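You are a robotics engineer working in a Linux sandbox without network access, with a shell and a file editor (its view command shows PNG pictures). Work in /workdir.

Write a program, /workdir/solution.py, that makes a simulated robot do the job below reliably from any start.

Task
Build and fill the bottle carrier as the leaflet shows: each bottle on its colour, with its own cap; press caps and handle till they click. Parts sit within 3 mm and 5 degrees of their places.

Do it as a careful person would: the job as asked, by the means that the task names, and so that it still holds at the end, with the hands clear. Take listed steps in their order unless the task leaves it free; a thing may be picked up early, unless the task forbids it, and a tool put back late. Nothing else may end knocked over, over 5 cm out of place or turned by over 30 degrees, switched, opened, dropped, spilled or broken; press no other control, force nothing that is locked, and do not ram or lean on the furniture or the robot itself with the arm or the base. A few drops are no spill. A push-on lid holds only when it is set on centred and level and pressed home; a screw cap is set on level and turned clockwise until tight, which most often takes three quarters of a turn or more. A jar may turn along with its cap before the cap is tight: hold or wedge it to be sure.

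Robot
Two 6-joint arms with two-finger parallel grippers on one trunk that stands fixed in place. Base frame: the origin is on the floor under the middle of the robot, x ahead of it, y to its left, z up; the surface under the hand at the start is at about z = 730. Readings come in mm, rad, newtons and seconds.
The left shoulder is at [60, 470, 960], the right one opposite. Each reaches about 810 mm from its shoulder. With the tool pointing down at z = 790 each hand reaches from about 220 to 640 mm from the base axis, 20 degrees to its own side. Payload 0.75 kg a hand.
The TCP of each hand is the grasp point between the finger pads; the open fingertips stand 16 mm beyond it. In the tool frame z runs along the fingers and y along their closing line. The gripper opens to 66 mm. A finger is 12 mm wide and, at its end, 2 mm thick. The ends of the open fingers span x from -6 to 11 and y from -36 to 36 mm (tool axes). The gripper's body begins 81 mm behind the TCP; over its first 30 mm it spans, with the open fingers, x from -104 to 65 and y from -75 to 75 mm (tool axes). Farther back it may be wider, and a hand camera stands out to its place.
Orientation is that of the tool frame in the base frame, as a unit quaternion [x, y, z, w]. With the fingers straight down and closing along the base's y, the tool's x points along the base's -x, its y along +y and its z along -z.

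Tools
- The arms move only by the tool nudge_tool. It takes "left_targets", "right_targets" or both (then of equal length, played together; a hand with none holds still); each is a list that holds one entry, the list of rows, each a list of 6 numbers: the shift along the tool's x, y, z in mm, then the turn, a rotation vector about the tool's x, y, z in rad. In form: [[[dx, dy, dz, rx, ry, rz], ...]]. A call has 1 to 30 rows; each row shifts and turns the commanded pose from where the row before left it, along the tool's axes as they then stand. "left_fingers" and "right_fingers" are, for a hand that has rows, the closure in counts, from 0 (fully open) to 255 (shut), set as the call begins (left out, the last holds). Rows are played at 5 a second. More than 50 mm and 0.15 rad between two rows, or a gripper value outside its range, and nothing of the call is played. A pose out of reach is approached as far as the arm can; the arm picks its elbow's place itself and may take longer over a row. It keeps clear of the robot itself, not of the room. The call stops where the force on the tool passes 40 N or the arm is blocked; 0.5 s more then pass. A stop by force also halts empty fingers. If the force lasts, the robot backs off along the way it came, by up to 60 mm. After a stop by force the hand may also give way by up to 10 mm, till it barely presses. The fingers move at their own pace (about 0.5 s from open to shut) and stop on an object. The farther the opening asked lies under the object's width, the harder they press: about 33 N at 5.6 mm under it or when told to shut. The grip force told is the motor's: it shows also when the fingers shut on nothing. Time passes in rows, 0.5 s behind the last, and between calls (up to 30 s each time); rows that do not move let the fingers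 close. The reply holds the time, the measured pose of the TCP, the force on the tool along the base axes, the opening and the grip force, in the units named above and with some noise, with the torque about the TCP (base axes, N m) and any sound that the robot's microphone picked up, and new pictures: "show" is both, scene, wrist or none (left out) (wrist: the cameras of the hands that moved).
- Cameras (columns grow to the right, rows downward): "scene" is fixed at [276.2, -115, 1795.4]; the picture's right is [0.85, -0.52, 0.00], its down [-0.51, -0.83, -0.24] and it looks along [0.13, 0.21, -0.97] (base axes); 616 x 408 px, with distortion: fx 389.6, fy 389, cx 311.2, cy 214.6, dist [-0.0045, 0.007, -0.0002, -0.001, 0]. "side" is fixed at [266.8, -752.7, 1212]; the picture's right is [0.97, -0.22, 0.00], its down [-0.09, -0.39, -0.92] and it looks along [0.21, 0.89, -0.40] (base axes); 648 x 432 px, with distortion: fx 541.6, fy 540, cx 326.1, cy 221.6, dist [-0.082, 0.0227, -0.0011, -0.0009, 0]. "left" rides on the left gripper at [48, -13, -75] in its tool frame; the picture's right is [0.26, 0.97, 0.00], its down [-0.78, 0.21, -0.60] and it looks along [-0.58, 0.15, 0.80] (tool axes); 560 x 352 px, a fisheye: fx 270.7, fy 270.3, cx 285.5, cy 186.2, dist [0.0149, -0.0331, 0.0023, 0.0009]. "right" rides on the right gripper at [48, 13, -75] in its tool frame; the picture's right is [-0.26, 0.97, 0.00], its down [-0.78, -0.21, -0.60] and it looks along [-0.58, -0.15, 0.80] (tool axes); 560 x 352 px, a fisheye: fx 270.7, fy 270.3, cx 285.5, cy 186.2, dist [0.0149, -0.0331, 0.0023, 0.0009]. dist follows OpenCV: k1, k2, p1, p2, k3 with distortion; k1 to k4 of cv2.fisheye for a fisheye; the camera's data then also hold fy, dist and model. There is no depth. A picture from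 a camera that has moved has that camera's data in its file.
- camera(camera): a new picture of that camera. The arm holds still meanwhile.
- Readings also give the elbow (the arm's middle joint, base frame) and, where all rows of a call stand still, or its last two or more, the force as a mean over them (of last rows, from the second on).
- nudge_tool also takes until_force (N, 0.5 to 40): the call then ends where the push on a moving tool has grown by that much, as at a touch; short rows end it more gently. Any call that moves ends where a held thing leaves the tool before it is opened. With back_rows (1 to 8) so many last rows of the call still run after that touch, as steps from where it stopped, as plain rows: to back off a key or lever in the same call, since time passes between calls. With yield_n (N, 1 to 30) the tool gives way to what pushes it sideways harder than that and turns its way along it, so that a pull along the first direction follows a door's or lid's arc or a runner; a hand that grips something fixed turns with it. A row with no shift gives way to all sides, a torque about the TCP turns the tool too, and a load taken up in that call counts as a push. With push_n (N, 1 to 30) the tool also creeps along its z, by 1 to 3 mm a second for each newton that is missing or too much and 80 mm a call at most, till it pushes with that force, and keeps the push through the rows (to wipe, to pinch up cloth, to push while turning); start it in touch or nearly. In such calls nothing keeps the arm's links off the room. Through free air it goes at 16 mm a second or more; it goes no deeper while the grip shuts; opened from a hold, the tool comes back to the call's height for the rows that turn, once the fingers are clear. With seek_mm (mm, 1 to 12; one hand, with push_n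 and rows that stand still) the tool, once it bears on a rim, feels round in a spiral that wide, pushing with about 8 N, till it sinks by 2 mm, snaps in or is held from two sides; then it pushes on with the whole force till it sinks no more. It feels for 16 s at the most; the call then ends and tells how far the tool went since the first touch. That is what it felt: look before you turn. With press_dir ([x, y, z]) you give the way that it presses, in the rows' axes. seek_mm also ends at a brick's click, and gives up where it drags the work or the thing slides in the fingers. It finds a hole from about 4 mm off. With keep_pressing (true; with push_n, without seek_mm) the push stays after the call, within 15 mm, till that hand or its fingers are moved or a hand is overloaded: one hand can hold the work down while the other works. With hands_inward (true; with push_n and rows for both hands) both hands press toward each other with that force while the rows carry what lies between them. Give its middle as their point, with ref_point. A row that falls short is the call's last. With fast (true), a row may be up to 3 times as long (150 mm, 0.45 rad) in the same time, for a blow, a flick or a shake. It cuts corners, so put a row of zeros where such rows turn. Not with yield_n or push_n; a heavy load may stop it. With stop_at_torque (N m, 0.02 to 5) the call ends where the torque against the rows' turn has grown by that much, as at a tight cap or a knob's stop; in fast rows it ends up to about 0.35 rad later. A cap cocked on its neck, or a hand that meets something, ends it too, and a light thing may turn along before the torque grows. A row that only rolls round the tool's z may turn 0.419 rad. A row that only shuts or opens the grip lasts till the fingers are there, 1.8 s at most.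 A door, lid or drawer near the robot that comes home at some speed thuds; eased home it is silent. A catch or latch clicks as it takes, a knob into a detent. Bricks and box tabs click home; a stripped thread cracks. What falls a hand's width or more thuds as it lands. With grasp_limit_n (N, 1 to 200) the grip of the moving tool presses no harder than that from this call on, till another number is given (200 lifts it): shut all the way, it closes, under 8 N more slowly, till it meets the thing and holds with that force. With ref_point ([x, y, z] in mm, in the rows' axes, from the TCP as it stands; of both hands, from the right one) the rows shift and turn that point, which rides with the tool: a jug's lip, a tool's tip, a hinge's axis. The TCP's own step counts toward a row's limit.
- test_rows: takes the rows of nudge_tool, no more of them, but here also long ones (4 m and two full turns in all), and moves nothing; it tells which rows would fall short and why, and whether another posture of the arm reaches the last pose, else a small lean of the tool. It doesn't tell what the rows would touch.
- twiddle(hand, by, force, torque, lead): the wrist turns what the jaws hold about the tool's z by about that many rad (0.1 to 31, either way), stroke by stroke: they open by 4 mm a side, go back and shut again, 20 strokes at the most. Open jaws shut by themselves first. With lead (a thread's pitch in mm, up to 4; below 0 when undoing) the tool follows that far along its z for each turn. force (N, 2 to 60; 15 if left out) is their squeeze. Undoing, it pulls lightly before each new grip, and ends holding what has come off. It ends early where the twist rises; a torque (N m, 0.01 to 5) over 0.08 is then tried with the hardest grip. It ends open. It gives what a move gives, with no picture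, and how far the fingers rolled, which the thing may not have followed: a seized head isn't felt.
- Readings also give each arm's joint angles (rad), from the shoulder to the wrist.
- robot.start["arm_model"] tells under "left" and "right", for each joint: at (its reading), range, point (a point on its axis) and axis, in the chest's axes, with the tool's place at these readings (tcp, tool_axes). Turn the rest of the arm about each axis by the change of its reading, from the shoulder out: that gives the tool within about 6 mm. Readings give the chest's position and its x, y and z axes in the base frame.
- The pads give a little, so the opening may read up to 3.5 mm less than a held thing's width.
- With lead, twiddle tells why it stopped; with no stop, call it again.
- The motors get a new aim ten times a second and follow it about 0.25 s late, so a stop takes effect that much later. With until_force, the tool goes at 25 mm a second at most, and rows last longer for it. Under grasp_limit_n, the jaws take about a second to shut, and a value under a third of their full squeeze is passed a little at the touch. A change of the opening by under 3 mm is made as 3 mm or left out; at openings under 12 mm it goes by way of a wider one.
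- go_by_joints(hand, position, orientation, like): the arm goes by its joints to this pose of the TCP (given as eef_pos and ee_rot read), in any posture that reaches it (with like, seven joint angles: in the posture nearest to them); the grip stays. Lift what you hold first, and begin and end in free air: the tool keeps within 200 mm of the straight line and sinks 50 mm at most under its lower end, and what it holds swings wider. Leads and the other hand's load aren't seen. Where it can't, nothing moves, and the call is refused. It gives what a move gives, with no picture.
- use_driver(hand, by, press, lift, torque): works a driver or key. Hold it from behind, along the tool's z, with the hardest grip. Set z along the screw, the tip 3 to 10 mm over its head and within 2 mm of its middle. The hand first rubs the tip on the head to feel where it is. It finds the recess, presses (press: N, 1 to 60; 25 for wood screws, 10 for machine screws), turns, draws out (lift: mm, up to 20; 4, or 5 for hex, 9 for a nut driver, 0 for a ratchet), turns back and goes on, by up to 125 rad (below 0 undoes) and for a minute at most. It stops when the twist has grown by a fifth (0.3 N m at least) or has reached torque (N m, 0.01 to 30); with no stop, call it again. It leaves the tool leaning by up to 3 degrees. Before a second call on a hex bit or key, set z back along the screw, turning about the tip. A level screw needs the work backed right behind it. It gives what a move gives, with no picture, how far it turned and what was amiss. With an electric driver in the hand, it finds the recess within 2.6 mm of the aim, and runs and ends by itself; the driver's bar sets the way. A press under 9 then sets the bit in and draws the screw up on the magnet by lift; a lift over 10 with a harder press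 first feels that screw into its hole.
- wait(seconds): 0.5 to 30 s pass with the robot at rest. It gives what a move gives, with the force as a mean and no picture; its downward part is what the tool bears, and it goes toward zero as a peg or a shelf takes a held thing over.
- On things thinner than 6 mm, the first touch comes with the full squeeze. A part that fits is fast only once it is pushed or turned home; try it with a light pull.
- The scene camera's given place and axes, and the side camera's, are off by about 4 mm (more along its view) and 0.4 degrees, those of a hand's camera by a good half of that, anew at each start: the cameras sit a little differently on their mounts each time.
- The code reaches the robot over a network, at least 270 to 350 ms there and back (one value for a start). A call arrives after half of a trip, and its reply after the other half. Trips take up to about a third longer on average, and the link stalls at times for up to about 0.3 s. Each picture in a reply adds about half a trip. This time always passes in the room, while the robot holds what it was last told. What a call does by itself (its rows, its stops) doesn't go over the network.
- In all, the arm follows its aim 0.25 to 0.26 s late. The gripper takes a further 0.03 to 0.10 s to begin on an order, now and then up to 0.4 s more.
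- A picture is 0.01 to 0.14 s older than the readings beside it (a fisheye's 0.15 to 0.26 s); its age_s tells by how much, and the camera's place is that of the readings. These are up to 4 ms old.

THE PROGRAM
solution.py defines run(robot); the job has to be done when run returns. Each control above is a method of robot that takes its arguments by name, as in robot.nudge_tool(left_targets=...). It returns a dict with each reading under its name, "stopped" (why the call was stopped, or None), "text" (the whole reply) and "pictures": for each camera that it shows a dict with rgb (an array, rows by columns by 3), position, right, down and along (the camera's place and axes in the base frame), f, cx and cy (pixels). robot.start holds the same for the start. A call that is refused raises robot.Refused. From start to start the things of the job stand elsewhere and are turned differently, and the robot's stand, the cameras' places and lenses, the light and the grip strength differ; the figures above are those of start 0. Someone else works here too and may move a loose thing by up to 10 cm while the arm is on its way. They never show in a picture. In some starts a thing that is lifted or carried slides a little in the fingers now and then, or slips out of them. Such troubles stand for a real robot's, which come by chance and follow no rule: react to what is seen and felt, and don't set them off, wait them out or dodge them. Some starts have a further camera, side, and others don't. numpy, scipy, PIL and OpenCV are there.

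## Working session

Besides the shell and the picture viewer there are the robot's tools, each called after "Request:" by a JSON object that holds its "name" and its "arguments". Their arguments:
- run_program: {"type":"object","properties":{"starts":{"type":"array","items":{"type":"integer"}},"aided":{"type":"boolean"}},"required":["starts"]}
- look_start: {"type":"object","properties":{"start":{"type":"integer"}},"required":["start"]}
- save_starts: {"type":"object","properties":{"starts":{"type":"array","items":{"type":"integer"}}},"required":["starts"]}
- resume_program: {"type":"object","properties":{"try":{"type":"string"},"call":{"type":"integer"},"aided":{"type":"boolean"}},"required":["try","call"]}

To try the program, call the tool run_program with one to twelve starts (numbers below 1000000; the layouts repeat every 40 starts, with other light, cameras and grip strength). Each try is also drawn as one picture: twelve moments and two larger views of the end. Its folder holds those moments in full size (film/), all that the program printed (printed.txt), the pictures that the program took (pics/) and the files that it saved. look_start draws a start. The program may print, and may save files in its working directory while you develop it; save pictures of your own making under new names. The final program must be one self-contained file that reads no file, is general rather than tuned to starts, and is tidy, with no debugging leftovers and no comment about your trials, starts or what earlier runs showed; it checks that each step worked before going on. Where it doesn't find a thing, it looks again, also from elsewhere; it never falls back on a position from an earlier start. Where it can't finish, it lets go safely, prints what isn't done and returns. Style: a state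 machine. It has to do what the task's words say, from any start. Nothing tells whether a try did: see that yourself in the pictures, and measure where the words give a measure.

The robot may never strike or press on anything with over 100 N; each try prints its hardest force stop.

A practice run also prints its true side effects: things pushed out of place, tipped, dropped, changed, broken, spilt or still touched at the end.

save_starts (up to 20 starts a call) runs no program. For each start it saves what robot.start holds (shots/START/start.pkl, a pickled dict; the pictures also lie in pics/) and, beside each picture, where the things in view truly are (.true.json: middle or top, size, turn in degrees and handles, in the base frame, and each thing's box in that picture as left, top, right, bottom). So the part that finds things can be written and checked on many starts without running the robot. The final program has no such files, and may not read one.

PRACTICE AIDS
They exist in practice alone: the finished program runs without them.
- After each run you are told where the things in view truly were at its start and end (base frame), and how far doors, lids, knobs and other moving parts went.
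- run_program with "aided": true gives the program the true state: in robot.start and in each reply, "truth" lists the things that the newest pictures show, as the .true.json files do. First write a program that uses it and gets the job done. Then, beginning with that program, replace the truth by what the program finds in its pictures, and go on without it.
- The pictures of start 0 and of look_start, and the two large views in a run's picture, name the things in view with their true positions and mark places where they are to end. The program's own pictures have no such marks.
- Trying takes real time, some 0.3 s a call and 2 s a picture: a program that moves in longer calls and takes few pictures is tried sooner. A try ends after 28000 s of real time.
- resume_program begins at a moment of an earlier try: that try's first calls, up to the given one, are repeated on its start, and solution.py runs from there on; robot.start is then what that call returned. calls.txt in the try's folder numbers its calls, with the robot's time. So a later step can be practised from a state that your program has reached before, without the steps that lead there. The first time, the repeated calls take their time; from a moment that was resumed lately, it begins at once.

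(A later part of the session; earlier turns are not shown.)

```bash
cd /workdir; cat src/f_job.py | head -560
```

```text
# ---------------------------------------------------------------------------------------------------- the job

WORK_PLACE = np.array([305.0, 24.0])
STIR = spread(2.0, 0.0, 0.0, 1.0)


class Job:
    """The state machine. Each state is a method that returns the name of the next."""

    def __init__(self, robot):
        self.robot = robot
        self.belief = belief = Belief()
        self.left, self.right = self.arms = [Arm(robot, belief, name, self.hear) for name in ("left", "right")]
        self.left.fellow, self.right.fellow = self.right, self.left
        self.room = Body(belief, "room", room_shape(), local=np.eye(4))
        self.carrier = carrier = Body(belief, "carrier", carrier_shape())
        self.kit = Body(belief, "blue tray", kit_shape())
        self.tray = Body(belief, "white tray", tray_shape((-128, 128), (-116.5, 116.5)))
        end_on = [fingertips((x, 0, 38), 180, tilt) for x, tilt in ((62, 48), (66, 52), (68, 58), (10, 0), (10, 15))]
        off_middle = [fingertips((22, 0, 38), yaw, tilt) for tilt in (0, 10, 20, 30) for yaw in (180, 0)]
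        on_top = [fingertips((0, 0, 44), yaw, tilt) for tilt in (0, 10, 20, 30) for yaw in (180, 0)]
        self.boards = [Board(belief, "long divider", board_shape(186, 5, 60, (-32, 32), (53, 31)), carrier,
                             shift(z=FLOOR), WALL_TOP, end_on, [(x, 30, 0, 60) for x in (0, -12, 12)])]
        self.boards += [Board(belief, "short divider", board_shape(126, 5, 60, (0,), (5, 29)), carrier,
                              shift(x, 0, FLOOR) @ turn("z", 90), WALL_TOP, off_middle,
                              [(-24, 30, 0, 60), (24, 30, 0, 60)]) for x in (-32, 32)]
        self.boards += [Plate(belief, "name plate", plate_shape(), carrier, shift(0, -74.5, 12), 37.0, on_top,
                              [(0, 17, 90, 50)])]
        self.bottles = [Bottle(belief, colour, carrier) for colour in COLOURS]
        self.caps = [Cap(belief, colour, bottle) for colour, bottle in zip(COLOURS, self.bottles)]
        self.handle = Handle(belief, carrier)
        self.steps = [self.boards[:1], self.boards[1:3], self.boards[3:], self.bottles, self.caps, [self.handle]]
        self.parts = [part for step in self.steps for part in step]
        self.part = None
        self.draws = self.setbacks = 0
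        self.inspected = False
        self.state = "wake"

    def run(self):
        while self.state:
            self.step()

    def step(self):
        try:
            self.state = getattr(self, self.state)()
        except (Setback, self.robot.Refused) as setback:
            print(f"{self.state}: {setback}")
            self.setbacks += 1
            ending = {"abandon": "finish", "finish": "report"}
            self.state = ending.get(self.state, "recover" if self.setbacks < 25 else "abandon")

    def hear(self, text):
        """Notes whether the part in work has clicked home or popped off again."""
        sounds = re.findall(r"\b(snap|click|pop)", text)
        if sounds and self.part and self.part.clicks:
            self.part.done = self.part.clicked = sounds[-1] != "pop"

    # ------------------------------------------------------------------------------------------ seeing

    def peer(self, arm, target, swing, elevation, distance):
        """Points the arm's camera at the target, so far round from the arm's own side, with the other arm away."""
        arm.fellow.park()
        return arm.watch(target, heading(target - arm.shoulder) + swing, elevation, distance)

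    def look(self, *arms, skip=()):
        """Takes pictures, and fits the nearest things in them to keep the arms calibrated."""
        views = [arm.view() for arm in arms]
        for view in views:
            eye = view.camera.pose()[:3, 3]
            near = [body for body in (self.carrier, *self.parts) if body.known and body not in skip
                    and body.parent not in self.bottles and self.belief.exposure(body, view) > 0.3]
            near.sort(key=lambda body: norm(apply(body.pose(), body.shape.skin) - eye, axis=1).min())
            for body in near[:4]:
                self.belief.observe(body, [view], 0.7)
        return views

    def track(self, body, views, doubt, axes=None, scales=(1, 3, 8), enough=0.8):
        """Fits the body near its believed pose, allowing it more and more of a move. Returns how well it fits: 0 if it
        is not there, None if it is out of view. A faint fit counts only if more leeway does not shift it."""
        before, merits, places, fits = self.belief.save(), [], [], []
        for number, scale in enumerate(scales):
            body.loosen(scale * doubt, axes)
            if (quality := self.belief.observe(body, views, 0)) is not None:
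                merits.append(quality - 0.06 * number)
                places.append(body.middle())
                fits.append(self.belief.save())
            self.belief.restore(before)
            if quality is None or merits[-1] > enough:
                break
        if not fits:
            return None
        steady = len(fits) > 1 and norm(places[0] - places[-1]) < 1
        if max(merits) < (0.4 if steady else 0.55):
            return 0
        self.belief.restore(fits[np.argmax(merits)])
        return max(merits)

    def floor_at(self, point):
        """The height of the tray's floor or the table under a point."""
        for tray in (self.kit, self.tray):
            if tray.known and tray.shape.distance(apply(inv(tray.pose()), [(*point[:2], TABLE + 2)]))[0] < 0:
                return TABLE + TRAY_FLOOR
        return TABLE

    def best_of(self, body, poses, fit):
        """Tries the body at each of the poses and keeps the fit with the most merit, if any has some."""
        before, best = self.belief.save(), (0, None)
        for pose in poses:
            if (merit := fit(pose)) > best[0]:
                best = merit, self.belief.save()
            self.belief.restore(before)
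        self.belief.restore(best[1] or before)
        return best[1] is not None

    def overlap(self, part):
        """How deep the part would reach into other things than trays."""
        return -self.belief.clearance([(part.shape, np.eye(4))], [part.pose()],
                                      (*part.load(), self.kit, self.tray, self.room))[0]

    def search(self, body, view, poses, least=0.75):
        """Looks all over a picture for a body that stands upright."""
        def fit(pose):
            round_part = isinstance(body, Round)
            if round_part and self.tray.known:
                pose = upright(pose, self.floor_at(pose[:3, 3]))
            self.belief.discover(body, view, pose, spread(60, 0.3, 0.05, 0 if round_part else 20))
            quality = self.belief.observe(body, [view], least) or 0
            shown = self.belief.exposure(body, view) > (0.55 if body is not self.carrier else 0.4)
            return quality if quality > least and shown and not (round_part and self.overlap(body) > 4) else 0

        with body.ignored():
            poses = Clues(view, body).by_colour(poses)
        return self.best_of(body, poses, fit)

    def rummage(self, part, views, place, reach):
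        """Looks for a part that may lie in any way within reach of a place."""
        def fit(pose):
            self.belief.discover(part, views[0], pose, spread(8, 8, 5, 5))
            self.belief.observe(part, views)
            part.loosen(part.shake, shift(*part.middle()))
            quality = self.belief.observe(part, views) or 0
            return (quality - 0.65) * search.evidence() ** 0.5 if quality > 0.7 else 0

        with part.ignored():
            search = Rummage(views, part)
            poses = search.likeliest(np.asarray(place), reach)
        found = self.best_of(part, poses, fit)
        part.fallen |= found
        return found

    def examine(self, part):
        """Whether a part that was found from afar also shows from near by: first afresh, then from another side."""
        target, hits, misses = part.middle(), 0, 0
        arms = sorted(self.arms, key=lambda arm: -arm.side * target[1])
        for arm, (swing, elevation) in product(arms, ((0, 70), (60, 52), (-60, 52))):
            if max(hits, misses) < 2 and self.peer(arm, target, swing, elevation, 160 + part.shape.bounds()[1]):
                view, = self.look(arm, skip=[part])
                if (self.track(part, [view], part.shake) or 0) > 0.7 if hits else self.rummage(part, view, target, 40):
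                    hits += 1
                else:
                    misses += 1
        if hits < 2:
            part.local = None
        return part.known

    def missing(self, body, view):
        """Fits the body to the picture, and tells whether it is unknown or plainly not where it was."""
        if not body.known:
            return True
        shown = self.belief.exposure(body, view)
        return shown > 0.3 and not self.track(body, [view], STIR / 8, scales=(1, 12)) and shown > 0.55

    def take_stock(self, view):
        """Refines what is known with this picture and looks in it for what is not, or is not where it was."""
        if self.missing(self.carrier, view):
            self.search(self.carrier, view, grid((220, 720), (-220, 300), 10, [TABLE], range(0, 360, 10)))
        if not self.kit.known and self.search(self.kit, view, grid((380, 720), (-460, -40), 10, [TABLE],
                                                                   range(-130, -45, 5)), 0.8):
            places = (0, 0), (-45, -55), (-45, -110), (78, -85), (0, 54.5)
            for part, place in zip((*self.boards, self.handle), places):
                part.reset(self.kit, shift(*place, TRAY_FLOOR), spread(1, 0.3, 0.4 if part is self.handle else 1, 0.7))
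            self.handle.loosen(np.radians([0, 0, 0, 2.7, 0, 0]), self.handle.pose())
        for body in (*self.boards, self.handle, self.tray):
            self.missing(body, view)
        for bottle in sorted(self.bottles, key=lambda bottle: not bottle.known):
            if not bottle.done and self.missing(bottle, view):
                self.search(bottle, view, grid((220, 740), (60, 640), 6, [TABLE + TRAY_FLOOR]), 0.7)
        if not self.tray.known and all(bottle.known for bottle in self.bottles):
            places = np.array([bottle.pose()[:3, 3] for bottle in self.bottles])
            self.tray.reset(None, shift(np.sort(places[:, 0])[-2] - 93, np.median(places[:, 1]), TABLE),
                            spread(9, 0, 0, 3))
            if self.belief.exposure(self.tray, view) < 0.4 or (self.belief.observe(self.tray, [view], 0.75) or 0) < 0.75:
                self.tray.local = None
        for cap in self.caps:
            if self.tray.known and not cap.done and self.missing(cap, view):
                self.search(cap, view, grid((200, 720), (0, 640), 4, [TABLE + 3]))

    def circle_carrier(self, arm, distance):
        """Lets the arm see the carrier in several postures, which settles the offsets of its joints."""
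        target = self.carrier.pose()[:3, 3] + [0, 0, 20]
        for swing, elevation in ((0, 50), (55, 65), (-55, 65)):
            if self.peer(arm, target, swing, elevation, distance):
                view = arm.view()
                arm.linkage.doubt_more()
                self.belief.observe(arm.hand, [view])
                self.track(self.carrier, [view], STIR / 4, scales=(1, 10, 30))

    # ------------------------------------------------------------------------------------------ states

    def wake(self):
        """Learns where each camera sits on its hand, from the fingers in its picture."""
        for arm in self.arms:
            arm.anchor()
            arm.move(arm.raised(arm.pose(), 1000))
            arm.park()
            arm.fingers(Arm.OPEN)
            self.belief.observe(arm.hand, [arm.view()])
        return "orient"

    def orient(self):
        """Finds the carrier and calibrates both arms on it."""
        stations = [(self.left, (500, 50), -35, 65, 380), (self.left, (560, 150), -20, 60, 330),
                    (self.right, (500, -30), 45, 65, 350), (self.right, (380, 50), 60, 70, 350)]
        for arm, target, yaw, elevation, distance in stations:
            if arm is self.right:
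                self.left.park()
            if arm.watch(np.array([*target, TABLE + 20]), yaw, elevation, distance) and self.search(
                    self.carrier, arm.view(), grid((220, 720), (-220, 300), 10, [TABLE], range(0, 360, 10))):
                self.circle_carrier(arm, 300)
                self.circle_carrier(arm.fellow, 300)
                return "survey"
        raise Setback("the carrier is not to be found")

    def survey(self):
        """Finds both trays and all parts."""
        kit = [(490, -240, 25, 78, 420), (500, -220, 0, 65, 350), (480, -320, 0, 75, 400), (520, -140, 30, 65, 380)]
        tray = [(540, 330, 0, 70, 400), (480, 270, -25, 70, 400), (380, 330, 0, 88, 400), (380, 200, -50, 80, 380),
                (420, 480, 20, 80, 350), (600, 330, -30, 55, 280), (280, 330, -60, 80, 350), (600, 240, 10, 55, 300)]
        for arm, stations, things in ((self.right, kit, [self.kit]), (self.left, tray, self.bottles + self.caps)):
            arm.fellow.park()
            for number, (x, y, yaw, elevation, distance) in enumerate(stations):
                if number < 2 or not all(thing.known for thing in things):
                    if arm.watch(np.array([x, y, TABLE + 20]), yaw, elevation, distance):
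                        self.take_stock(arm.view())
        return "draw"

    def plan_drag(self):
        """Poses along which the carrier slides, clear of the other things, to where both arms reach it."""
        cells = np.stack(np.meshgrid(np.arange(100, 900, 4.0), np.arange(-400, 500, 4.0)), -1)
        points = np.c_[cells.reshape(-1, 2), np.full(cells.size // 2, TABLE + 10)]
        taken = np.zeros(len(points), bool)
        for body in self.belief.solids((self.carrier, *self.left.limbs, *self.right.limbs)):
            taken |= body.shape.distance(apply(inv(body.pose()), points)) < 3
        free = (~taken).reshape(cells.shape[:2]).astype(np.uint8)
        room = 4 * (cv2.distanceTransform(free, cv2.DIST_L2, 5) - cv2.distanceTransform(1 - free, cv2.DIST_L2, 5))
        outline = np.array([complex(x, y) for x, y, _ in field((-102, 102), (-72, 72), 0, (9, 7))]
                           + [120, -120, -28 - 81j, 28 - 81j])
        pose = self.carrier.pose()
        start = np.array([*pose[:2, 3], heading(pose[:3, 0])])
        blend = np.array([np.interp(np.linspace(0, 3, 37), range(4), corner) for corner in np.eye(4)]).T
        best = np.inf, None
        for goal_yaw in start[2] + wrap(np.array([-90, 90]) - start[2]):
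            mean = np.linspace(start, [*WORK_PLACE, goal_yaw], 4)
            width = np.array([(0, 0, 0), (50, 50, 30), (50, 50, 30), (12, 25, 2)], float)
            for _ in range(14):
                draws = mean + width * self.belief.random.standard_normal((400, 4, 3))
                paths = blend @ draws
< truncated lines 270-276 >
...           elite = draws[np.argsort(cost)[:25]]
                mean, width = elite.mean(0), 0.7 * elite.std(0) + 0.4 * width
                if cost.min() < best[0]:
                    best = cost.min(), paths[cost.argmin()]
        return [shift(x, y, TABLE) @ turn("z", yaw) for x, y, yaw in best[1]]

    def draw(self):
        """Draws the carrier in by one of its walls, in as many goes as the arms need."""
        carrier, path = self.carrier, self.plan_drag()
        distance, angle = gap(carrier.pose(), path[-1])
        if distance < 18 and angle < 8:
            return "calibrate"
        self.draws += 1
        if self.draws > 6:
            raise Setback("the carrier cannot be drawn in")
        spots = [(x, y * (WALL_Y + WALL / 2), 0) for x in (-64, 64) for y in (-1, 1)]
        spots += [(x * (WALL_X + WALL / 2), y, 90) for x in (-1, 1) for y in (-36, 36)]
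        options = []
        for arm, (x, y, yaw), flip, tilt in product(self.arms, spots, (0, 180), (0, 15, 28, 40, 50)):
            hold = fingertips((x, y, WALL_TOP - 20), yaw + flip, tilt)
            if np.isfinite(arm.strain(path[0] @ hold) + arm.strain(shift(z=50) @ path[0] @ hold)):
                strains, rolls = [], [arm.joints(path[0] @ hold)[5]]
                for pose in path:
                    rolls.append(arm.joints(pose @ hold)[5])
                    if not np.isfinite(strain := arm.strain(pose @ hold)) or abs(rolls[-1] - rolls[-2]) > 1:
                        break
                    strains.append(strain)
                options.append((len(strains) - tilt / 25 - max(strains), len(strains), arm, hold))
        best = 0, 0, None, None
        for merit, count, arm, hold in sorted(options, key=lambda option: -option[0]):
            if merit > best[0]:
                poses = [pose @ hold for pose in path[:count]]
                tight = np.flatnonzero(arm.room(poses, 40, (carrier, *arm.fellow.limbs)) < 12)
                free = tight[0] if len(tight) else count
                if merit - count + free > best[0]:
                    best = merit - count + free, free, arm, hold
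        _, count, arm, hold = best
        if count < 3:
            raise Setback("no wall of the carrier is within reach")
        arm.fellow.park()
        arm.fingers(40)
        if not self.close_in(arm, carrier, hold, STIR):
            arm.back_off(60)
            self.find_carrier(arm)
            return "draw"
        if gap(carrier.pose(), path[0])[0] > 12:
            arm.back_off(60)
            return "draw"
        arm.fingers(0)
        if arm.grips(WALL):
            carrier.attach(arm.hand)
            for stretch in np.array_split(np.arange(1, count), -(-count // 13)):
                arm.move(*[shift(z=1) @ path[i] @ inv(carrier.local) for i in stretch], step=20, free=False)
            carrier.attach(None)
        carrier.reset(None, upright(carrier.pose(), TABLE), spread(5, 0.1, 0.05, 3))
        arm.fingers(30)
        arm.back_off(70)
        arm.fingers(Arm.OPEN)
        self.find_carrier(arm)
        return "draw"

    def find_carrier(self, first):
        for arm in (first, first.fellow):
            if self.peer(arm, self.carrier.pose()[:3, 3], 0, 62, 260):
                view = arm.view()
                if self.track(self.carrier, [view], STIR) or self.search(
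                        self.carrier, view, grid((220, 720), (-220, 300), 10, [TABLE], range(0, 360, 10))):
                    return
        raise Setback("the carrier is not to be found")

    def calibrate(self):
        for arm in self.arms:
            self.circle_carrier(arm, 210)
        return "choose"

    def close_in(self, arm, body, hold, doubt):
        """Brings the open fingers round the body, looking on the way. False if it is not as it was believed to be."""
        aloft = body.parent is arm.fellow.hand
        for distance in (75, 22):
            grasp = body.pose() @ hold
            stop = shift(*(distance * unit([0, 0, not aloft] - grasp[:3, 2]))) @ grasp
            if distance == 75:
                arm.travel(arm.raised(stop, 0))
            else:
                arm.move(stop)
            views = self.look(arm, skip=[body])
            if not self.track(body, views, doubt) or gap(body.pose() @ hold, grasp)[0] > 15:
                return False
            if distance == 75 and body is self.part and body.fallen and body.mistaken(*views):
                return False
        if aloft:
            arm.meet(body.pose() @ hold)
        else:
            arm.settle(body.pose() @ hold, 1.2)
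        return True

    def rate(self, arm, part, base, hold, lift, width, opening):
        """For the part at a pose and a hand that closes on it in a hold: the merit, the room and the best of the turns
        that look alike."""
        poses = [base @ turn("z", angle) @ hold for angle in part.turns]
        strains = np.array([max(arm.strain(pose), arm.strain(shift(z=lift) @ pose)) for pose in poses])
        rooms = np.full(len(poses), -np.inf)
        within = np.flatnonzero(np.isfinite(strains))
        if len(within):
            skip = *part.load(), *arm.fellow.limbs
            rooms[within] = arm.room([poses[i] for i in within], opening, skip, opening - width)
        merits = np.minimum(rooms, 0.2 * np.minimum(rooms, 8) + 2.4) - 5 * (rooms < 0) - 1.5 * strains
        choice = np.argmax(merits)
        return merits[choice], rooms[choice], turn("z", part.turns[choice])

    def rate_seat(self, arm, part, hold):
        return self.rate(arm, part, part.home.pose() @ part.seat, hold, part.entry, part.girth, part.girth + 12)

    def plan_grasp(self, part):
        """Chooses the arm, the hold and the turn at the seat that leave the hand room and strain the arm least.
        Returns that room."""
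        found = -np.inf, -np.inf
        part.width, part.passing = part.girth, False
        for arm, (cost, hold) in product(self.arms, part.holds):
            here, room, spin = self.rate(arm, part, part.pose(), hold, part.lift, part.girth, part.opening())
            if here - cost > found[0]:
                there, space, respin = self.rate_seat(arm, part, hold)
                if min(here, there) - cost > found[0]:
                    found = min(here, there) - cost, min(room, space)
                    part.arm, part.hold, part.goal = arm, spin @ hold, part.seat @ respin @ inv(spin)
        return found[1]

    def plan_pick(self, part):
        """Chooses the arm and the hold for picking up a part that lies so that it has to change hands."""
        found = -np.inf, -np.inf
        for arm, (hold, width) in product(self.arms, part.picks):
            opening = min(Arm.OPEN, width + part.play)
            merit, room, spin = self.rate(arm, part, part.pose(), hold, part.lift, width, opening)
            merit += slant(part.pose() @ spin @ hold) / 40
            if room >= 0 and merit > found[0]:
                found = merit, room
                part.arm, part.hold, part.width, part.passing = arm, spin @ hold, width, True
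        return found[1]

    def plan_takeover(self, part):
        """The holds, each with its goal, in which the other hand has most room to take the part and to put it in."""
        giver, taker = part.arm, part.arm.fellow
        hand = [(gripper_shape(part.girth + part.play, part.play), np.eye(4))]
        others = [body for body in self.belief.solids() if body is not giver.hand]
        options = []
        for cost, hold in part.holds:
            there, space, respin = self.rate_seat(taker, part, hold)
            for spin in (turn("z", angle) for angle in part.turns if space > 0):
                way = [part.pose() @ spin @ hold @ shift(z=-back) for back in (0, 25, 50, 75)]
                if (room := self.belief.clearance(hand, way, others).min()) > 2:
                    options.append((min(room, 10) / 2 + there - cost, spin @ hold, part.seat @ respin @ inv(spin)))
        return sorted(options, key=lambda option: -option[0])[:16]

    def offer(self, part):
        """Holds the part out where the other arm reaches it with ease. Returns that arm's hold and goal."""
        giver, taker = part.arm, part.arm.fellow
        takeovers, options = self.plan_takeover(part), []
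        for x, y, z, yaw, tilt, roll in self.belief.random.uniform((360, -90, 930, -20, 0, -180),
                                                                   (520, 90, 1200, 140, 105, 180), (1200, 6)):
            pose = pointing((x, y, z), -giver.side * yaw, tilt) @ turn("z", roll)
            if (strain := giver.strain(pose)) < 1.5:
                for merit, hold, goal in takeovers:
                    grasp = pose @ part.local @ hold
                    if (other := taker.strain(grasp)) < 1.5:
                        other = max(other, taker.strain(grasp @ shift(z=-75)))
                        options.append((merit - 2 * (strain + other), pose, hold, goal))
        for merit, pose, hold, goal in sorted(options, key=lambda option: -option[0])[:30]:
            with giver.imagine(pose):
                way = [part.pose() @ hold @ shift(z=-back) for back in (0, 75)]
                free = np.isfinite(merit) and taker.room(way, Arm.OPEN, (*part.load(), giver.hand)).min() > 30
            if free and giver.go(pose):
                return hold, goal
        raise Setback(f"the {part.name} cannot change hands")

    def choose(self):
        """Picks the next part, in the order of the leaflet."""
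        steps = [[part for part in step if not (part.done or part.given_up)] for step in self.steps]
        waiting = next((step for step in steps if step), [])
        if waiting in ([], [self.handle]) and not self.inspected:
            return "inspect"
        if not waiting:
            return "finish"
        if not all(part.known for part in waiting):
            self.part = next(part for part in waiting if not part.known)
            return "locate"
        if isinstance(waiting[0], Bottle):
            waiting.sort(key=lambda part: (not part.standing(), -norm(part.pose()[:3, 3] - self.left.shoulder)))
        rooms = {}
        for part in sorted(waiting, key=lambda part: not part.fallen):
            rooms[part] = self.plan_grasp(part)
            if rooms[part] < 0 and part.fallen:
                rooms[part] = self.plan_pick(part)
            if rooms[part] > (0.5 if part.fallen else 2.5):
                break
        self.part = part = max(rooms, key=rooms.get)
        part.attempts += 1
        if rooms[part] >= 0 and part.attempts <= 7:
            return "grasp"
        if isinstance(part, Bottle) and part.standing():
            part.given_up = True
            return "choose"
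        if part.attempts > 7:
            return "abandon"
        raise Setback(f"no room to take the {part.name}")

    def take_post(self, part):
        """Sends the other arm to watch the part's seat from the side, clear of the arm that works there."""
        worker, watcher = part.arm, part.arm.fellow
        stops = [self.tool_at(part, pose) for pose in (*part.looks(), np.eye(4))]
        target = apply(part.place() @ part.looks()[-1], part.shape.skin.mean(0))
        posts = [watcher.facing(target, *way) for way in product(range(-180, 180, 20), (22, 36, 50), (190, 250, 310))]
        posts = [watcher.pose()] + [post for post in posts if watcher.strain(post) < 1.5]
        rooms = watcher.room(posts, Arm.OPEN)
        for stop in (shift(z=70) @ stops[0], *stops):
            with worker.imagine(stop):
                rooms = np.minimum(rooms, watcher.room(posts, Arm.OPEN))
        merits = np.full(len(posts), -np.inf)
        with worker.imagine(stops[-2]):
            for i in np.flatnonzero(rooms > 30):
                with watcher.imagine(posts[i]):
                    sights = [target - arm.camera.pose()[:3, 3] for arm in self.arms]
                    merits[i] = (2 * self.belief.exposure(part, watcher.eye) + norm(np.cross(*unit(np.array(sights))))
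                                 + self.belief.exposure(part.home, watcher.eye) + 0.4 * (i == 0)
                                 - norm(target - watcher.camera.pose()[:3, 3]) / 250 - watcher.strain(posts[i]) / 4)
        if any(i == 0 or watcher.go(posts[i]) for i in np.argsort(-merits)[:6] if np.isfinite(merits[i])):
            watcher.fingers(Arm.OPEN)
        elif not watcher.park() and rooms[0] < 10:
            raise Setback(f"the {watcher.name} arm cannot get out of the way")

    def grasp(self):
        part, arm = self.part, self.part.arm
        self.inspected = False
        if arm.side * arm.fellow.pose()[1, 3] > 0:
            arm.fellow.park()
        arm.claim([part.pose() @ part.hold])
        standing = isinstance(part, Bottle) and part.standing() and not part.passing
        if standing:
            self.take_post(part)
        arm.anchor()
        arm.fingers(part.opening())
        if not self.close_in(arm, part, part.hold, part.stir):
            raise Setback(f"the {part.name} is not as it was seen")
        arm.fingers(0)
        if not arm.grips(part.width):
            raise Setback(f"the fingers missed the {part.name}")
        part.lay, part.mishaps = shift(*-part.pose()[:3, 3]) @ part.pose(), 0
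        part.attach(arm.hand)
        part.loosen(part.shake / 2, arm.pads())
        if standing:
            self.track(part, self.look(*self.arms, skip=[part]), spread(0.3), scales=(1, 8))
            arm.move(self.tool_at(part, np.eye(4)), free=False)
            return "centre"
        arm.move(shift(z=part.lift) @ arm.pose(), step=20)
        return "hand_over" if part.passing else "carry"

    def hand_over(self):
        """Passes the part to the other hand, which takes it the way it has to go in."""
        part, giver, taker = self.part, self.part.arm, self.part.arm.fellow
        if not self.track(part, self.look(giver, skip=[part]), part.slide, giver.pads()):
            raise Setback(f"the {part.name} is not seen in the fingers")
        taker.park()
        hold, goal = self.offer(part)
        self.track(part, self.look(giver, skip=[part]), part.slide / 2, giver.pads())
        giver.hand.loosen(spread(2.5, 2.5, 0.5, 0.5))
        taker.anchor()
        taker.fingers(part.girth + part.play)
        if not self.close_in(taker, part, hold, part.shake / 2):
            raise Setback(f"the {part.name} is not as it was seen")
        taker.fingers(0)
        if not taker.grips(part.girth):
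            raise Setback(f"the fingers missed the {part.name}")
        giver.fingers(part.opening())
        part.arm, part.hold, part.goal, part.lay = taker, hold, goal, np.eye(4)
        part.width, part.passing = part.girth, False
        part.attach(taker.hand)
        part.loosen(part.shake / 2, taker.pads())
        giver.retreat(80)
        giver.park()
        return "carry"

    def tool_at(self, part, pose):
        """The pose of the hand that has the part at this pose relative to its seat."""
        return part.place() @ pose @ inv(part.local)

    def carry(self):
```

```bash
cd /workdir; sed -n 266,280p src/f_job.py; echo ......; sed -n 560,790p src/f_job.py
```

```text
            width = np.array([(0, 0, 0), (50, 50, 30), (50, 50, 30), (12, 25, 2)], float)
            for _ in range(14):
                draws = mean + width * self.belief.random.standard_normal((400, 4, 3))
                paths = blend @ draws
                feet = paths[..., :1] + 1j * paths[..., 1:2] + np.exp(1j * np.radians(paths[..., 2:])) * outline
                gaps = sample(room, (np.stack([feet.real, feet.imag], -1).reshape(400, -1, 2) - cells[0, 0]) / 4)
                crowding = np.maximum(0, 24 - gaps.reshape(feet.shape).min(2)) ** 2
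                cost = (norm(np.diff(draws, axis=1) * [1, 1, 1.5], axis=2).sum(1) + 4 * crowding.mean(1)
                        + crowding.max(1) + 2 * crowding[:, -1] + 10 * np.maximum(0, 216 - feet[:, -1, -1].real) ** 2
                        + (((draws[:, -1] - [*WORK_PLACE, goal_yaw]) / [1.5, 2.5, 0.3]) ** 2).sum(1))
                elite = draws[np.argsort(cost)[:25]]
                mean, width = elite.mean(0), 0.7 * elite.std(0) + 0.4 * width
                if cost.min() < best[0]:
                    best = cost.min(), paths[cost.argmin()]
        return [shift(x, y, TABLE) @ turn("z", yaw) for x, y, yaw in best[1]]
......
    def carry(self):
        """Takes the part to just over its seat, finding with both cameras how it sits in the fingers."""
        part, arm = self.part, self.part.arm
        arm.claim([self.tool_at(part, pose) for pose in (*part.looks(), np.eye(4))])
        for number, pose in enumerate(part.looks()):
            if number == 0:
                arm.travel(arm.raised(self.tool_at(part, pose), 0))
                self.take_post(part)
                arm.anchor()
            else:
                arm.move(self.tool_at(part, pose))
            views = self.look(*self.arms, skip=[part, part.home, self.carrier])
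            if self.track(self.carrier, views, STIR / 4, enough=0.65) == 0:
                arm.back_off(60)
                self.find_carrier(arm.fellow)
                raise Setback("the carrier was not where it had been")
            if part.home is not self.carrier:
                self.track(part.home, views, spread(0.5), scales=(1,) if number else (1, 3))
            if not self.track(part, views, part.slide / (3 if number else 1), arm.pads()):
                raise Setback(f"the {part.name} is not seen in the fingers")
        if isinstance(part, Bottle):
            part.local = shift(*arm.bias) @ part.local
        return "insert"

    def insert(self):
        """Lowers the part in short steps, till it is down or bears on something. One that strays from its line
        before it has entered is raised for another go."""
        part, arm = self.part, self.part.arm
        first, *way = part.way_in()
        foot = part.local[:3, 3]
        arm.settle(self.tool_at(part, first), 0.8, foot)
        for pose in way:
            for push in part.pushes:
                height = part.error()[2, 3]
                if height > part.rim and not push:
                    arm.steer(foot)
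                arm.drive(self.tool_at(part, pose), push=push)
                at_rim = height > part.rim and (part.error()[2, 3] < part.rim + 2 or arm.miss()[2] > 2.2)
                if at_rim and norm(arm.miss(foot)[:2]) > part.capture + 0.4 * part.strays:
                    part.strays += 1
                    arm.move(self.tool_at(part, part.looks()[-1]))
                    return "insert"
                if arm.miss()[2] < 2.2 or part.error()[2, 3] < part.rest:
                    break
            if arm.miss()[2] >= 2.2 or part.error()[2, 3] < part.rest:
                break
        if isinstance(part, Bottle) and part.error()[2, 3] < 8:
            return "centre"
        if push:
            arm.unload()
        return "release"

    def centre(self):
        """Slides a bottle on the floor of its cell to the middle of its dot."""
        part, arm, push = self.part, self.part.arm, 0
        for attempt in range(8):
            *aside, height = part.error()[:3, 3]
            if norm(aside) < 0.6 + 0.12 * attempt and height < 1.2 + 0.15 * attempt:
                break
            push += 2 if height > 1.2 and push < 8 else 0
            arm.steer(part.local[:3, 3])
            arm.drive(self.tool_at(part, np.eye(4)), push=push)
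        return "release"

    def review(self, part):
        """Looks with both cameras how the part and what bears it stand now."""
        views = self.look(*self.arms, skip=[part, part.home, self.carrier])
        self.track(self.carrier, views, STIR / 2)
        if part.home is not self.carrier:
            self.track(part.home, views, spread(0.5), scales=(1, 3))
        if not part.clicked and not self.track(part, views, part.shake / 10, scales=(1, 10, 30, 80), enough=0.6):
            raise Setback(f"the {part.name} is not where it was left")

    def release(self):
        """Lets the part go. Where a bottle then stands tells how far the cameras misjudge one in the fingers."""
        part, arm = self.part, self.part.arm
        expected, first = part.error()[:3, 3], part.attempts == 1
        part.let_go()
        arm.fingers(part.ajar())
        arm.back_off(60)
        self.review(part)
        if isinstance(part, Bottle) and part.standing() and first:
            surprise = (inv(arm.pose()) @ self.carrier.pose())[:3, :2] @ (part.error()[:2, 3] - expected[:2])
            arm.bias += np.clip(surprise, -1.5, 1.5) * [0.6, 0.3, 0]
        return "check"

    def press(self):
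        """Presses on the middle of the part, harder and harder till it clicks. Of a part that has no click, the
        fingertips tell how far it has gone down."""
        part, arm = self.part, self.part.arm
        part.presses += 1
        arm.fingers(part.pressing_width)
        top = apply(part.pose(), (0, 0, part.top))
        yaws = range(-180, 180, 15) if isinstance(part, Round) else heading(part.pose()[:3, 1]) + np.array([0, 180])
        options = [fingertips(top, yaw, tilt) for tilt in (0, 6, 12, 18) for yaw in yaws]
        aim = min(options, key=lambda pose: arm.strain(pose) + (180 - slant(pose)) / 10 + gap(pose, arm.pose())[1] / 200)
        arm.travel(shift(z=25) @ aim)
        arm.settle(shift(z=7) @ aim, 1)
        for push in range(0, 56 if part.clicks else 20, 4):
            arm.drive(shift(z=-1) @ aim, push=push)
            aim[2, 3] = min(aim[2, 3], arm.pose()[2, 3])
            if part.clicked or arm.force > 32:
                break
        arm.unload()
        if part.clicked:
            part.reset(part.home, part.goal, part.shake / 10)
        elif part.clicks:
            part.loosen(part.shake / 2)
        else:
            part.local = shift(z=apply(arm.pose(), (2.5, 0, 16.9))[2] - top[2]) @ part.local
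            part.let_go()
        arm.back_off(55)
        self.review(part)
        return "check"

    def check(self):
        part = self.part
        part.done = part.clicked if part.clicks else part.seated()
        if not part.done and part.entered() and part.presses < 2 * part.attempts:
            return "press"
        if isinstance(part, Cap):
            part.home.done = part.home.seated()
        return "choose"

    def inspect(self):
        """Looks at the filled carrier from both sides, and has what is off its place put right."""
        target = apply(self.carrier.pose(), (0, 0, 70))
        for bottle in self.bottles:
            bottle.loosen(bottle.shake / 2)
        for arm in self.arms:
            if self.peer(arm, target, 0, 60, 230):
                view = arm.view()
                self.track(self.carrier, [view], STIR / 2)
                for bottle in self.bottles:
                    self.track(bottle, [view], bottle.shake / 5, scales=(1,))
        for bottle in self.bottles:
            bottle.done = bottle.seated()
        self.inspected = True
        return "choose"

    def recover(self):
        """Gets the hands out of what went wrong, and goes on with the part if it is still in the fingers."""
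        part = self.part
        if part and part.held():
            arm = part.arm
            if part.clicked:
                return "release"
            if part.passing and arm.fellow.cramped():
                arm.fellow.fingers(Arm.OPEN)
                arm.fellow.retreat(70)
            if arm.grips(part.width):
                part.mishaps += 1
                if not part.passing:
                    arm.back_off(np.clip(part.lift - part.error()[2, 3], 0, part.lift))
                return "put_down" if part.mishaps > 2 else "hand_over" if part.passing else "carry"
            part.parent, part.local, part.fallen = None, None, True
            arm.back_off(70)
        elif part and part.parent is part.home:
            part.fallen = True
        if self.carrier.parent:
            self.carrier.attach(None)
        for arm in self.arms:
            if arm.cramped():
                arm.fingers(min(Arm.OPEN, arm.width + 12))
                arm.back_off(70)
        return "orient" if part is None else "choose" if part.clicked else "locate"

    def locate(self):
        """Looks for a part that is not where it should be, first round that place and then everywhere. One that has
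        fallen may have upset others."""
        part = self.part
        places = [part.middle()[:2]] if part.known else [part.arm.pose()[:2, 3]] if part.arm else []
        places += [(500, 300), (330, 20), (500, -250), (330, 450), (580, -20), (330, -400)]
        for place, side, (swing, elevation) in product(places, (1, -1), ((0, 75), (50, 60))):
            target, arm = np.array([*place, TABLE + 20]), self.left if side * place[1] >= 0 else self.right
            if self.peer(arm, target, swing, elevation, 330):
                view = arm.view()
                self.take_stock(view)
                shown = part.known and self.belief.exposure(part, view) > 0.4
                there = shown and (self.track(part, [view], STIR / 4, scales=(1,)) or 0) > 0.7 * part.fallen
                if there or self.rummage(part, view, target, 240):
                    for other in self.parts:
                        if part.fallen and other.known and not other.done and self.missing(other, view):
                            self.rummage(other, view, other.middle(), 140)
                    if there or self.examine(part):
                        return "choose"
        return "abandon"

    def put_down(self):
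        """Sets the part in the fingers down on a free spot of the table, lying as it did, to take it afresh."""
        part, arm = self.part, self.part.arm
        height = TABLE - apply(part.lay, part.shape.skin)[:, 2].min()
        spots = grid((260, 600), (-440, 450), 40, [height], range(0, 360, 30)) @ part.lay @ inv(part.local)
        spots = [spot for spot in spots if arm.strain(spot) < 1]
        if not spots:
            raise Setback(f"there is no place to put the {part.name} down")
        rooms = arm.room(shift(z=40) @ spots, None, arm.fellow.limbs)
        spot = spots[np.argmax(np.minimum(rooms, 40) - [arm.strain(spot) for spot in spots])]
        arm.travel(shift(z=40) @ spot)
        arm.settle(shift(z=5) @ spot, 3)
        arm.drive(shift(z=-1) @ spot, push=2)
        part.attach(None)
        part.loosen(part.shake)
        part.fallen = True
        arm.fingers(part.opening())
        arm.back_off(70)
        return "locate"

    def abandon(self):
        if self.part and self.part.held() and self.part.arm.grips(self.part.width):
            self.put_down()
        return "finish"

    def finish(self):
        for arm in (*self.arms, self.left):
            arm.park()
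        return "report"

    def report(self):
        missing = [part.name for part in self.parts if not part.done]
        print("not done: " + ", ".join(missing) if missing else "The carrier is built and filled.")


def run(robot):
    Job(robot).run()
```

```bash
cd /workdir; cat src/e_search.py src/e_parts.py
```

```text
# ---------------------------------------------------------------------------------------------------- searching

FARTHEST = 670.0


def placed(points, poses):
    return points @ poses[:, :3, :3].swapaxes(1, 2) + poses[:, None, :3, 3]


def grid(x, y, step, heights, yaws=(0,)):
    """Upright poses all over a patch of the table."""
    cells = np.array(list(product(np.arange(*x, step), np.arange(*y, step), heights)))
    poses = np.repeat([turn("z", yaw) for yaw in yaws], len(cells), 0)
    poses[:, :3, 3] = np.tile(cells, (len(yaws), 1))
    return poses


def peaks(body, poses, merits, count, apart, least):
    """The best poses of the body that are so far apart."""
    corners = body.shape.skin[:: len(body.shape.skin) // 4]
    marks = placed(np.r_[corners * [0, 0, 1] if isinstance(body, Round) else corners, [(0, 0, 30)]], poses)
    merits, best = merits.copy(), []
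    while len(best) < count and merits.max(initial=0) > least:
        best.append(merits.argmax())
        merits[norm(marks - marks[best[-1]], axis=2).max(1) < apart] = 0
    return poses[best]


class Clues:
    """What one picture says for and against each of very many poses of a body."""

    def __init__(self, view, body):
        self.view, self.body, self.shape, self.belief = view, body, body.shape, body.belief
        self.eye = view.camera.pose()[:3, 3]
        self.colours = {name: cv2.GaussianBlur(view.colour(name), (0, 0), 2) for name, _, _ in body.shape.patches}
        self.unexplained = np.ones(view.grain.shape[:2], np.float32)
        for other in self.belief.solids():
            sighting = Sighting(view, other)
            for pixel, (x, y) in zip(sighting.pixels(sighting.points), 3 * sighting.normals):
                cv2.line(self.unexplained, *np.round([pixel + (y, -x), pixel - (y, -x)]).astype(int), 0, 4)
        self.edges = {blur: smear(view.grain * self.unexplained[..., None], blur) for blur in (3.5, 2.0)}

    def in_sight(self, points):
        """Which points the picture shows, and not in front of a larger thing of the body's colour."""
        shown = self.belief.visible(self.view, points, self.body, solid=False)
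        for other in self.belief.solids():
            if self.shape.colour and other.shape.colour == self.shape.colour:
                if other.shape.bounds()[1] > self.shape.bounds()[1]:
                    back = inv(other.pose())
                    shown &= ~other.shape.hides(apply(back, self.eye), apply(back, 2 * points - self.eye), 10)
        return shown

    def plain(self, poses):
        """At which poses most of the body shows. A flat one must not be seen edge-on, as any line would suit it."""
        middle = self.shape.bounds()[0]
        core = placed(0.7 * self.shape.skin[:: len(self.shape.skin) // 24] + 0.3 * middle, poses)
        facing = abs((unit(placed(middle[None], poses)[:, 0] - self.eye) * poses[:, :3, 1]).sum(1))
        shown = self.in_sight(core.reshape(-1, 3)).reshape(len(poses), -1).mean(1) > 0.5
        return shown & (isinstance(self.body, Round) | (facing > 0.2))

    def tint(self, poses):
        """How well the colours suit each pose."""
        return sum(weight * sample(self.colours[name], self.view.pixels(placed(points, poses))).mean(1)
                   for name, points, weight in self.shape.patches)

    def contour(self, poses, blur, count):
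        """How well so many points of the outline suit the edges that no other body explains."""
        relative = (inv(self.view.camera.pose()) @ poses).astype(np.float32)
        points, directions = self.shape.sketch(inv(relative)[:, :3, 3], count)
        pixels = self.view.project(placed(points, relative))
        x, y = np.moveaxis(unit(self.view.project(placed(points + directions, relative)) - pixels), -1, 0)
        agreement = (sample(self.edges[blur], pixels) * np.dstack([y * y - x * x, -2 * x * y])).sum(2)
        return np.clip(agreement, -0.1, 0.35).mean(1)

    def own_points(self):
        """For each point of the outline at the believed pose, whether no other body explains it."""
        sighting = Sighting(self.view, self.body)
        return sample(self.unexplained, sighting.pixels(sighting.points)[None])[0]

    def by_colour(self, poses):
        """The likeliest of the poses, by their colours alone."""
        blocks = [block[self.in_sight(placed(self.shape.bounds()[0][None], block)[:, 0])]
                  for block in np.array_split(poses, len(poses) // 8000 + 1)]
        poses, merits = np.concatenate(blocks), np.concatenate([self.tint(block) for block in blocks])
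        likely = merits > merits.max(initial=0) / 3
        return peaks(self.body, poses[likely], merits[likely], 3, 30, 0.1)


class Rummage:
    """The search in several pictures at once for a part that may lie in any way."""

    def __init__(self, views, part):
        self.part, self.belief = part, part.belief
        self.middle, self.radius = part.shape.bounds()
        self.clues = [Clues(view, part) for view in views]

    def scatter(self, place, reach):
        """Blocks of poses within reach of a place, on the table or on other things."""
        step = min(self.radius / 5, 10)
        cells = grid(*(place[:2, None] + [-reach, reach]), step, TABLE + np.array([3, 28, 52, 68, 108]))
        above = self.belief.distance(cells[:, :3, 3] + [0, 0, 8])
        cells = cells[(above > -4) & (above < 16 + self.radius / 5) & (cells[:, 0, 3] < FARTHEST)]
        cells = cells[np.any([clues.in_sight(cells[:, :3, 3] + [0, 0, self.radius / 3]) for clues in self.clues], 0)]
        for rest, yaws in self.part.rests:
            points = apply(rest, self.part.shape.skin)
            foot = *(points.min(0) + points.max(0))[:2] / 2, points[:, 2].min()
            for yaw in yaws:
                yield cells @ (turn("z", yaw) @ inv(shift(*foot)) @ rest)

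    def merits(self, poses, blur, count):
        return sum(clues.contour(poses, blur, count) + 0.3 * clues.tint(poses) for clues in self.clues)

    def plausible(self, poses):
        """Which poses are within reach and in plain view, bear on something and do not reach far into it."""
        points = placed(self.part.shape.skin[:: len(self.part.shape.skin) // 24], poses)
        gaps = self.belief.distance(points.reshape(-1, 3), self.part.load()).reshape(len(poses), -1).min(1)
        plain = np.any([clues.plain(poses) for clues in self.clues], 0)
        return plain & (points[..., 0].mean(1) < FARTHEST) & (gaps > -14) & (gaps < 20)

    def likeliest(self, place, reach):
        """Sifts the poses by a rough outline, and lets the best of them wander to where they suit better."""
        poses, merits = np.zeros((0, 4, 4)), np.zeros(0)
        for block in self.scatter(place, reach):
            poses, merits = np.r_[poses, block], np.r_[merits, self.merits(block, 3.5, 28)]
            best = np.argsort(-merits)[:10000]
            poses, merits = poses[best], merits[best]
        poses = peaks(self.part, poses, merits, 200, self.radius / 4, 0.05)
        if not len(poses):
            return []
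        for blur, size in ((3.5, 1), (3.5, 0.6), (2.0, 0.4), (2.0, 0.25), (2.0, 0.15)):
            steps = size * spread(6, 6, 8, 8) * self.belief.random.standard_normal((60, 6))
            nudges = np.array([shift(*self.middle) @ screw(step) @ shift(*-self.middle) for step in (0 * steps[0], *steps)])
            merits = np.array([self.merits(poses @ nudge, blur, 60) for nudge in nudges])
            poses = poses @ nudges[merits.argmax(0)]
        return peaks(self.part, poses, merits.max(0) * self.plausible(poses), 8, self.radius / 5, 0.1)

    def evidence(self):
        """How many points of the outline speak for the part's believed pose."""
        own = np.concatenate([clues.own_points() for clues in self.clues])
        return own.sum() * (2 * own.sum() > len(own) and self.plausible(self.part.pose()[None])[0])


# ---------------------------------------------------------------------------------------------------- parts

def ranked(holds, cost=0.0):
    """Holds in the order of preference, each with its cost."""
    return [(cost + 0.1 * rank, hold) for rank, hold in enumerate(holds)]


class Part(Body):
    """A thing to be put in. Its seat is a pose on its home, and its looks and its way in are relative to the seat.

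    Holds are the poses of a hand in which the part can be put in. Rests are the ways it may lie after a fall, each
    with its headings, and picks are the holds, each with its width, in which it is then picked up for the other hand.
    """

    turns = (0,)
    clicks = False
    pushes, rest, capture = (0, 4, 8), 1.0, np.inf
    lift, entry = 40.0, 80.0
    stir, shake = spread(2, 0.3, 0.6, 1), spread(1.5, 1.5, 2, 1)
    slide = np.array([1.5, 0.5, 1.5, *np.radians([1.5, 3, 1])])

    def __init__(self, belief, name, shape, home, seat):
        super().__init__(belief, name, shape)
        self.home, self.seat, self.width = home, seat, self.girth
        self.arm = self.hold = self.goal = self.lay = None
        self.done = self.given_up = self.clicked = self.passing = self.fallen = False
        self.attempts = self.mishaps = self.presses = self.strays = 0

    def ajar(self):
        return min(Arm.OPEN, self.width + 12)

    def opening(self):
        return self.ajar() if self.parent is self.home else min(Arm.OPEN, self.width + self.play)

    def held(self):
        return self.arm is not None and self.parent is self.arm.hand

    def place(self):
        return self.home.pose() @ self.goal

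    def error(self):
        """The part's pose relative to its seat, in the nearest of the turns that look alike."""
        error = inv(self.home.pose() @ self.seat) @ self.pose()
        return error @ turn("z", min(self.turns, key=lambda angle: abs(wrap(heading(error[:3, 0]) + angle))))

    def seated(self):
        error = self.error()
        *aside, above = apply(error, (0, 0, 0.6 * self.top)) - [0, 0, 0.6 * self.top]
        return norm(aside) < 2.8 and abs(above) < 2 and gap(error, np.eye(4))[1] < 5

    def entered(self):
        """Whether the part is so far in that a push would bring it home."""
        error = self.error()
        return norm(error[:2, 3]) < 4.5 and error[2, 3] < self.rim - 1.5 and gap(error, np.eye(4))[1] < 8

    def let_go(self):
        """Has the belief leave the part where it comes to rest when the fingers open."""
        self.attach(self.home)
        self.loosen(self.shake)

    def mistaken(self, view):
        """Whether the picture shows the part the other way up than believed, which is then put right."""
        return False


class Board(Part):
    """A divider or the plate. One lower corner goes in first and draws the carrier into line for the other."""

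    turns = (0, 180)
    play, pressing_width = 23.0, 0.0
    drop = 16.0
    rests = [(turn("y", pitch) @ turn("x", lean), range(0, 360, 10))
             for pitch, lean in ((0, 90), (0, 60), (0, 120), (0, 28), (0, 152), (0, 0), (30, 90), (-30, 90))]

    def __init__(self, belief, name, shape, home, seat, rim, holds, spots):
        self.half, self.girth, self.top = shape.skin.max(0) * [1, 2, 1]
        super().__init__(belief, name, shape, home, seat)
        self.rim, self.holds = rim - seat[2, 3], ranked(holds)
        self.picks = [(shift(x, 0, z) @ turn("x", 90) @ fingertips((0, 0, 0), yaw + flip, tilt, 2.2 - abs(tilt) / 12),
                       width) for (x, z, yaw, width), flip, tilt in product(spots, (0, 180), (0, 15, -15, 30, -30))]
        self.picks += [(fingertips((side * (self.half - 14), 0, 14), yaw, tilt), self.girth)
                       for side, yaw, tilt in product((-1, 1), (0, 180), (-150, -120, -90, 90, 120, 150, 180))]

    def leaning(self, offset, height, drop):
        """The board with its leading corner at this height, shifted that way and so much below the other."""
        lean = turn("y", np.degrees(np.arcsin(drop / 2 / self.half)))
        return shift(self.half + offset, 0, height) @ lean @ shift(-self.half)

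    def looks(self):
        return [self.leaning(-2.5, self.top + 12, self.drop), self.leaning(-2.5, self.rim + 9, self.drop)]

    def way_in(self):
        drop, caught = self.drop, self.rim - self.drop / 2
        steps = ((-2.5, self.rim + 4, drop), (-2.5, caught, drop), (1.5, caught, drop), (1.5, caught - 1, drop / 2),
                 (1.4, caught - 4, 0), (1, caught - 11, 0), (0.6, caught / 3, 0), (0.6, 0.5, 0))
        return [self.leaning(*step) for step in steps]

    def let_go(self):
        if self.entered() and self.error()[2, 3] < 4:
            self.reset(self.home, self.goal, spread(0.8, 1, 1, 0.5))
        else:
            super().let_go()


class Plate(Board):
    """The plate finds its slot by sliding down the wall."""

    drop = 10.0

    @property
    def turns(self):
        return (0, 180) if self.fallen else (0,)

    def looks(self):
        return [shift(y=-3.5) @ pose for pose in super().looks()]

    def way_in(self):
        return [shift(y=1.5) @ pose for pose in super().way_in()]


class Round(Part):
    turns = tuple(range(0, 360, 15))
    stir = spread(2)

    def loosen(self, doubt, axes=None):
        """A turn about the part's own axis makes no difference."""
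        super().loosen(doubt, axes)
        spin = self.span.stop - 1
        self.belief.cov[spin] = self.belief.cov[:, spin] = 0

    def error(self):
        error = inv(self.home.pose() @ self.seat) @ self.pose()
        return error @ turn("z", -heading(error[:3, 0]))


class Bottle(Round):
    girth, play = 50.0, 12.0
    lift, entry = 110.0, 80.0
    pushes, rim = (0, 3), 3.0
    shake = spread(1)
    holds = ranked(fingertips((0, 0, height), 0, tilt) for height in (59, 67) for tilt in (0, 8, 14, 18, 22, 26, 30))
    rests = [(np.eye(4), (0,)), *((turn("y", lean), range(0, 360, 15)) for lean in (90, 60, 30))]
    picks = [(fingertips((0, 0, height), 0, side * tilt, 8), 50.0)
             for height, tilt, side in product((32, 18), (90, 75, 105, 60, 120, 135), (1, -1))]

    def __init__(self, belief, colour, carrier):
        super().__init__(belief, colour + " bottle", bottle_shape(colour), carrier, shift(*DOTS[colour], FLOOR))

    def pieces(self):
        return self.load()

    def seated(self):
        """A bottle without its cap has to be nearer to its place, since capping shifts it."""
        slack = (1.4 if len(self.load()) == 1 else 2.2) + 0.2 * self.attempts
        return self.standing() and norm(self.error()[:2, 3]) < min(slack, 3)

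    def standing(self):
        error = self.error()
        return norm(error[:2, 3]) < 9 and abs(error[2, 3]) < 3 and slant(error) < 4

    def entered(self):
        return False

    def let_go(self):
        self.attach(self.home)
        if abs(self.error()[2, 3]) < 5:
            self.reset(self.home, upright(self.local, FLOOR), self.shake)
        else:
            self.loosen(spread(2, 2, 3))

    def looks(self):
        return [shift(z=75), shift(z=25)]

    def way_in(self):
        return [shift(z=z) for z in (7, 3, 0)]


class Cap(Round):
    girth, play, pressing_width = 2 * CAP_RADIUS, 17.4, 16.0
    clicks = True
    top, entry, rim, rest, capture = CAP_TOP, 45.0, 9.0, 5.5, 2.0
    shake = spread(1.2, 1.2, 0.6)
    slide = np.array([1.5, 0.5, 1.5, *np.radians([0.4, 0.7, 0.4])])
    holds = (ranked(fingertips((0, 0, 3.5 + tilt / 10), 0, tilt) for tilt in (0, 6, 12, 18, 24, 30))
             + ranked((fingertips((0, 0, 9 + tilt / 10), 0, tilt) for tilt in (0, 6, 12, 18)), 3.4))
    rests = [(np.eye(4), (0,)), (turn("y", 30), range(0, 360, 45)), (turn("y", 90), range(0, 180, 20))]
    picks = [(fingertips((0, 0, CAP_TOP / 2), 0, tilt, 4), 2 * CAP_RADIUS)
             for tilt in (165, -165, 150, -150, 180, 135, -135, 120, -120, 105, -105, 90, -90, 75, -75)]

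    def __init__(self, belief, colour, bottle):
        super().__init__(belief, colour + " cap", cap_shape(colour), bottle, shift(z=96.5))

    def let_go(self):
        if norm(self.error()[:2, 3]) < 8 and self.error()[2, 3] < 7.5:
            bottle = self.home
            bottle.reset(bottle.home, bottle.local @ shift(*self.error()[:2, 3] / 2), bottle.shake)
            self.reset(bottle, shift(z=1) @ self.seat, spread(0.25, 1, 0.8))
        else:
            super().let_go()

    def mistaken(self, view):
        """Both ends have the same outline, but the top is evenly lit and the hollow is not."""
        sight = unit(apply(inv(self.pose()), view.camera.pose()[:3, 3]) - [0, 0, CAP_TOP / 2])
        end = CAP_TOP * (sight[2] > 0)
        face = apply(self.pose(), np.vstack([circle((0, 0, end), radius, radius + 3) for radius in (3, 7, 10, 13)]))
        pixels = view.pixels(face[self.belief.visible(view, face, self, solid=False)])
        if abs(sight[2]) < 0.6 or len(pixels) < 25:
            return False
        shades, ramp = sample(view.hsv[..., 2], pixels[None])[0], np.c_[pixels, np.ones(len(pixels))]
        hollow = (shades - ramp @ np.linalg.lstsq(ramp, shades)[0]).std() > 0.06 * shades.mean()
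        if hollow != (sight[2] > 0):
            return False
        self.reset(self.parent, self.local @ shift(z=CAP_TOP) @ turn("x", 180), self.shake)
        return True

    def looks(self):
        return [shift(*(-28 * self.hold[:2, 0]), 45), shift(z=22)]

    def way_in(self):
        return [shift(z=z) for z in (17, 13.5, 10.5, 7.5, 4.5, 2)]


class Handle(Part):
    turns = (0, 180)
    girth, play, pressing_width = 18.8, 31.2, 40.0
    clicks = True
    lift, entry, rim, rest, capture = 45.0, 60.0, 23.5, 2.0, 3.0
    top = HANDLE_HEIGHT + 9
    shake = spread(1.5, 1.5, 1.5, 1)
    holds = ranked(shift(z=HANDLE_HEIGHT) @ turn("x", side * tilt) @ pointing((0, 0, 3), 0)
                   for tilt in (0, 12, 20, 26, 32, 38) for side in (-1, 1))
    rests = [(turn("x", lean), range(0, 360, 8)) for lean in (88, 68, 108, 45, 0)]
    picks = [(shift(x, 0, HANDLE_HEIGHT) @ turn("x", roll) @ fingertips((0, 0, 0), yaw, tilt, 6 - abs(tilt) / 12), 18.8)
             for tilt, roll, x, yaw in product((0, 20, -20), (90, 105, 75, 60), (-38, 38), (0, 180))]

    def __init__(self, belief, carrier):
        super().__init__(belief, "handle", handle_shape(), carrier, shift(z=24.3))

    def looks(self):
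        return [shift(z=56), shift(z=38)]

    def way_in(self):
        return [shift(z=z) for z in (32, 27, 23, 18, 12, 6, 1)]
```

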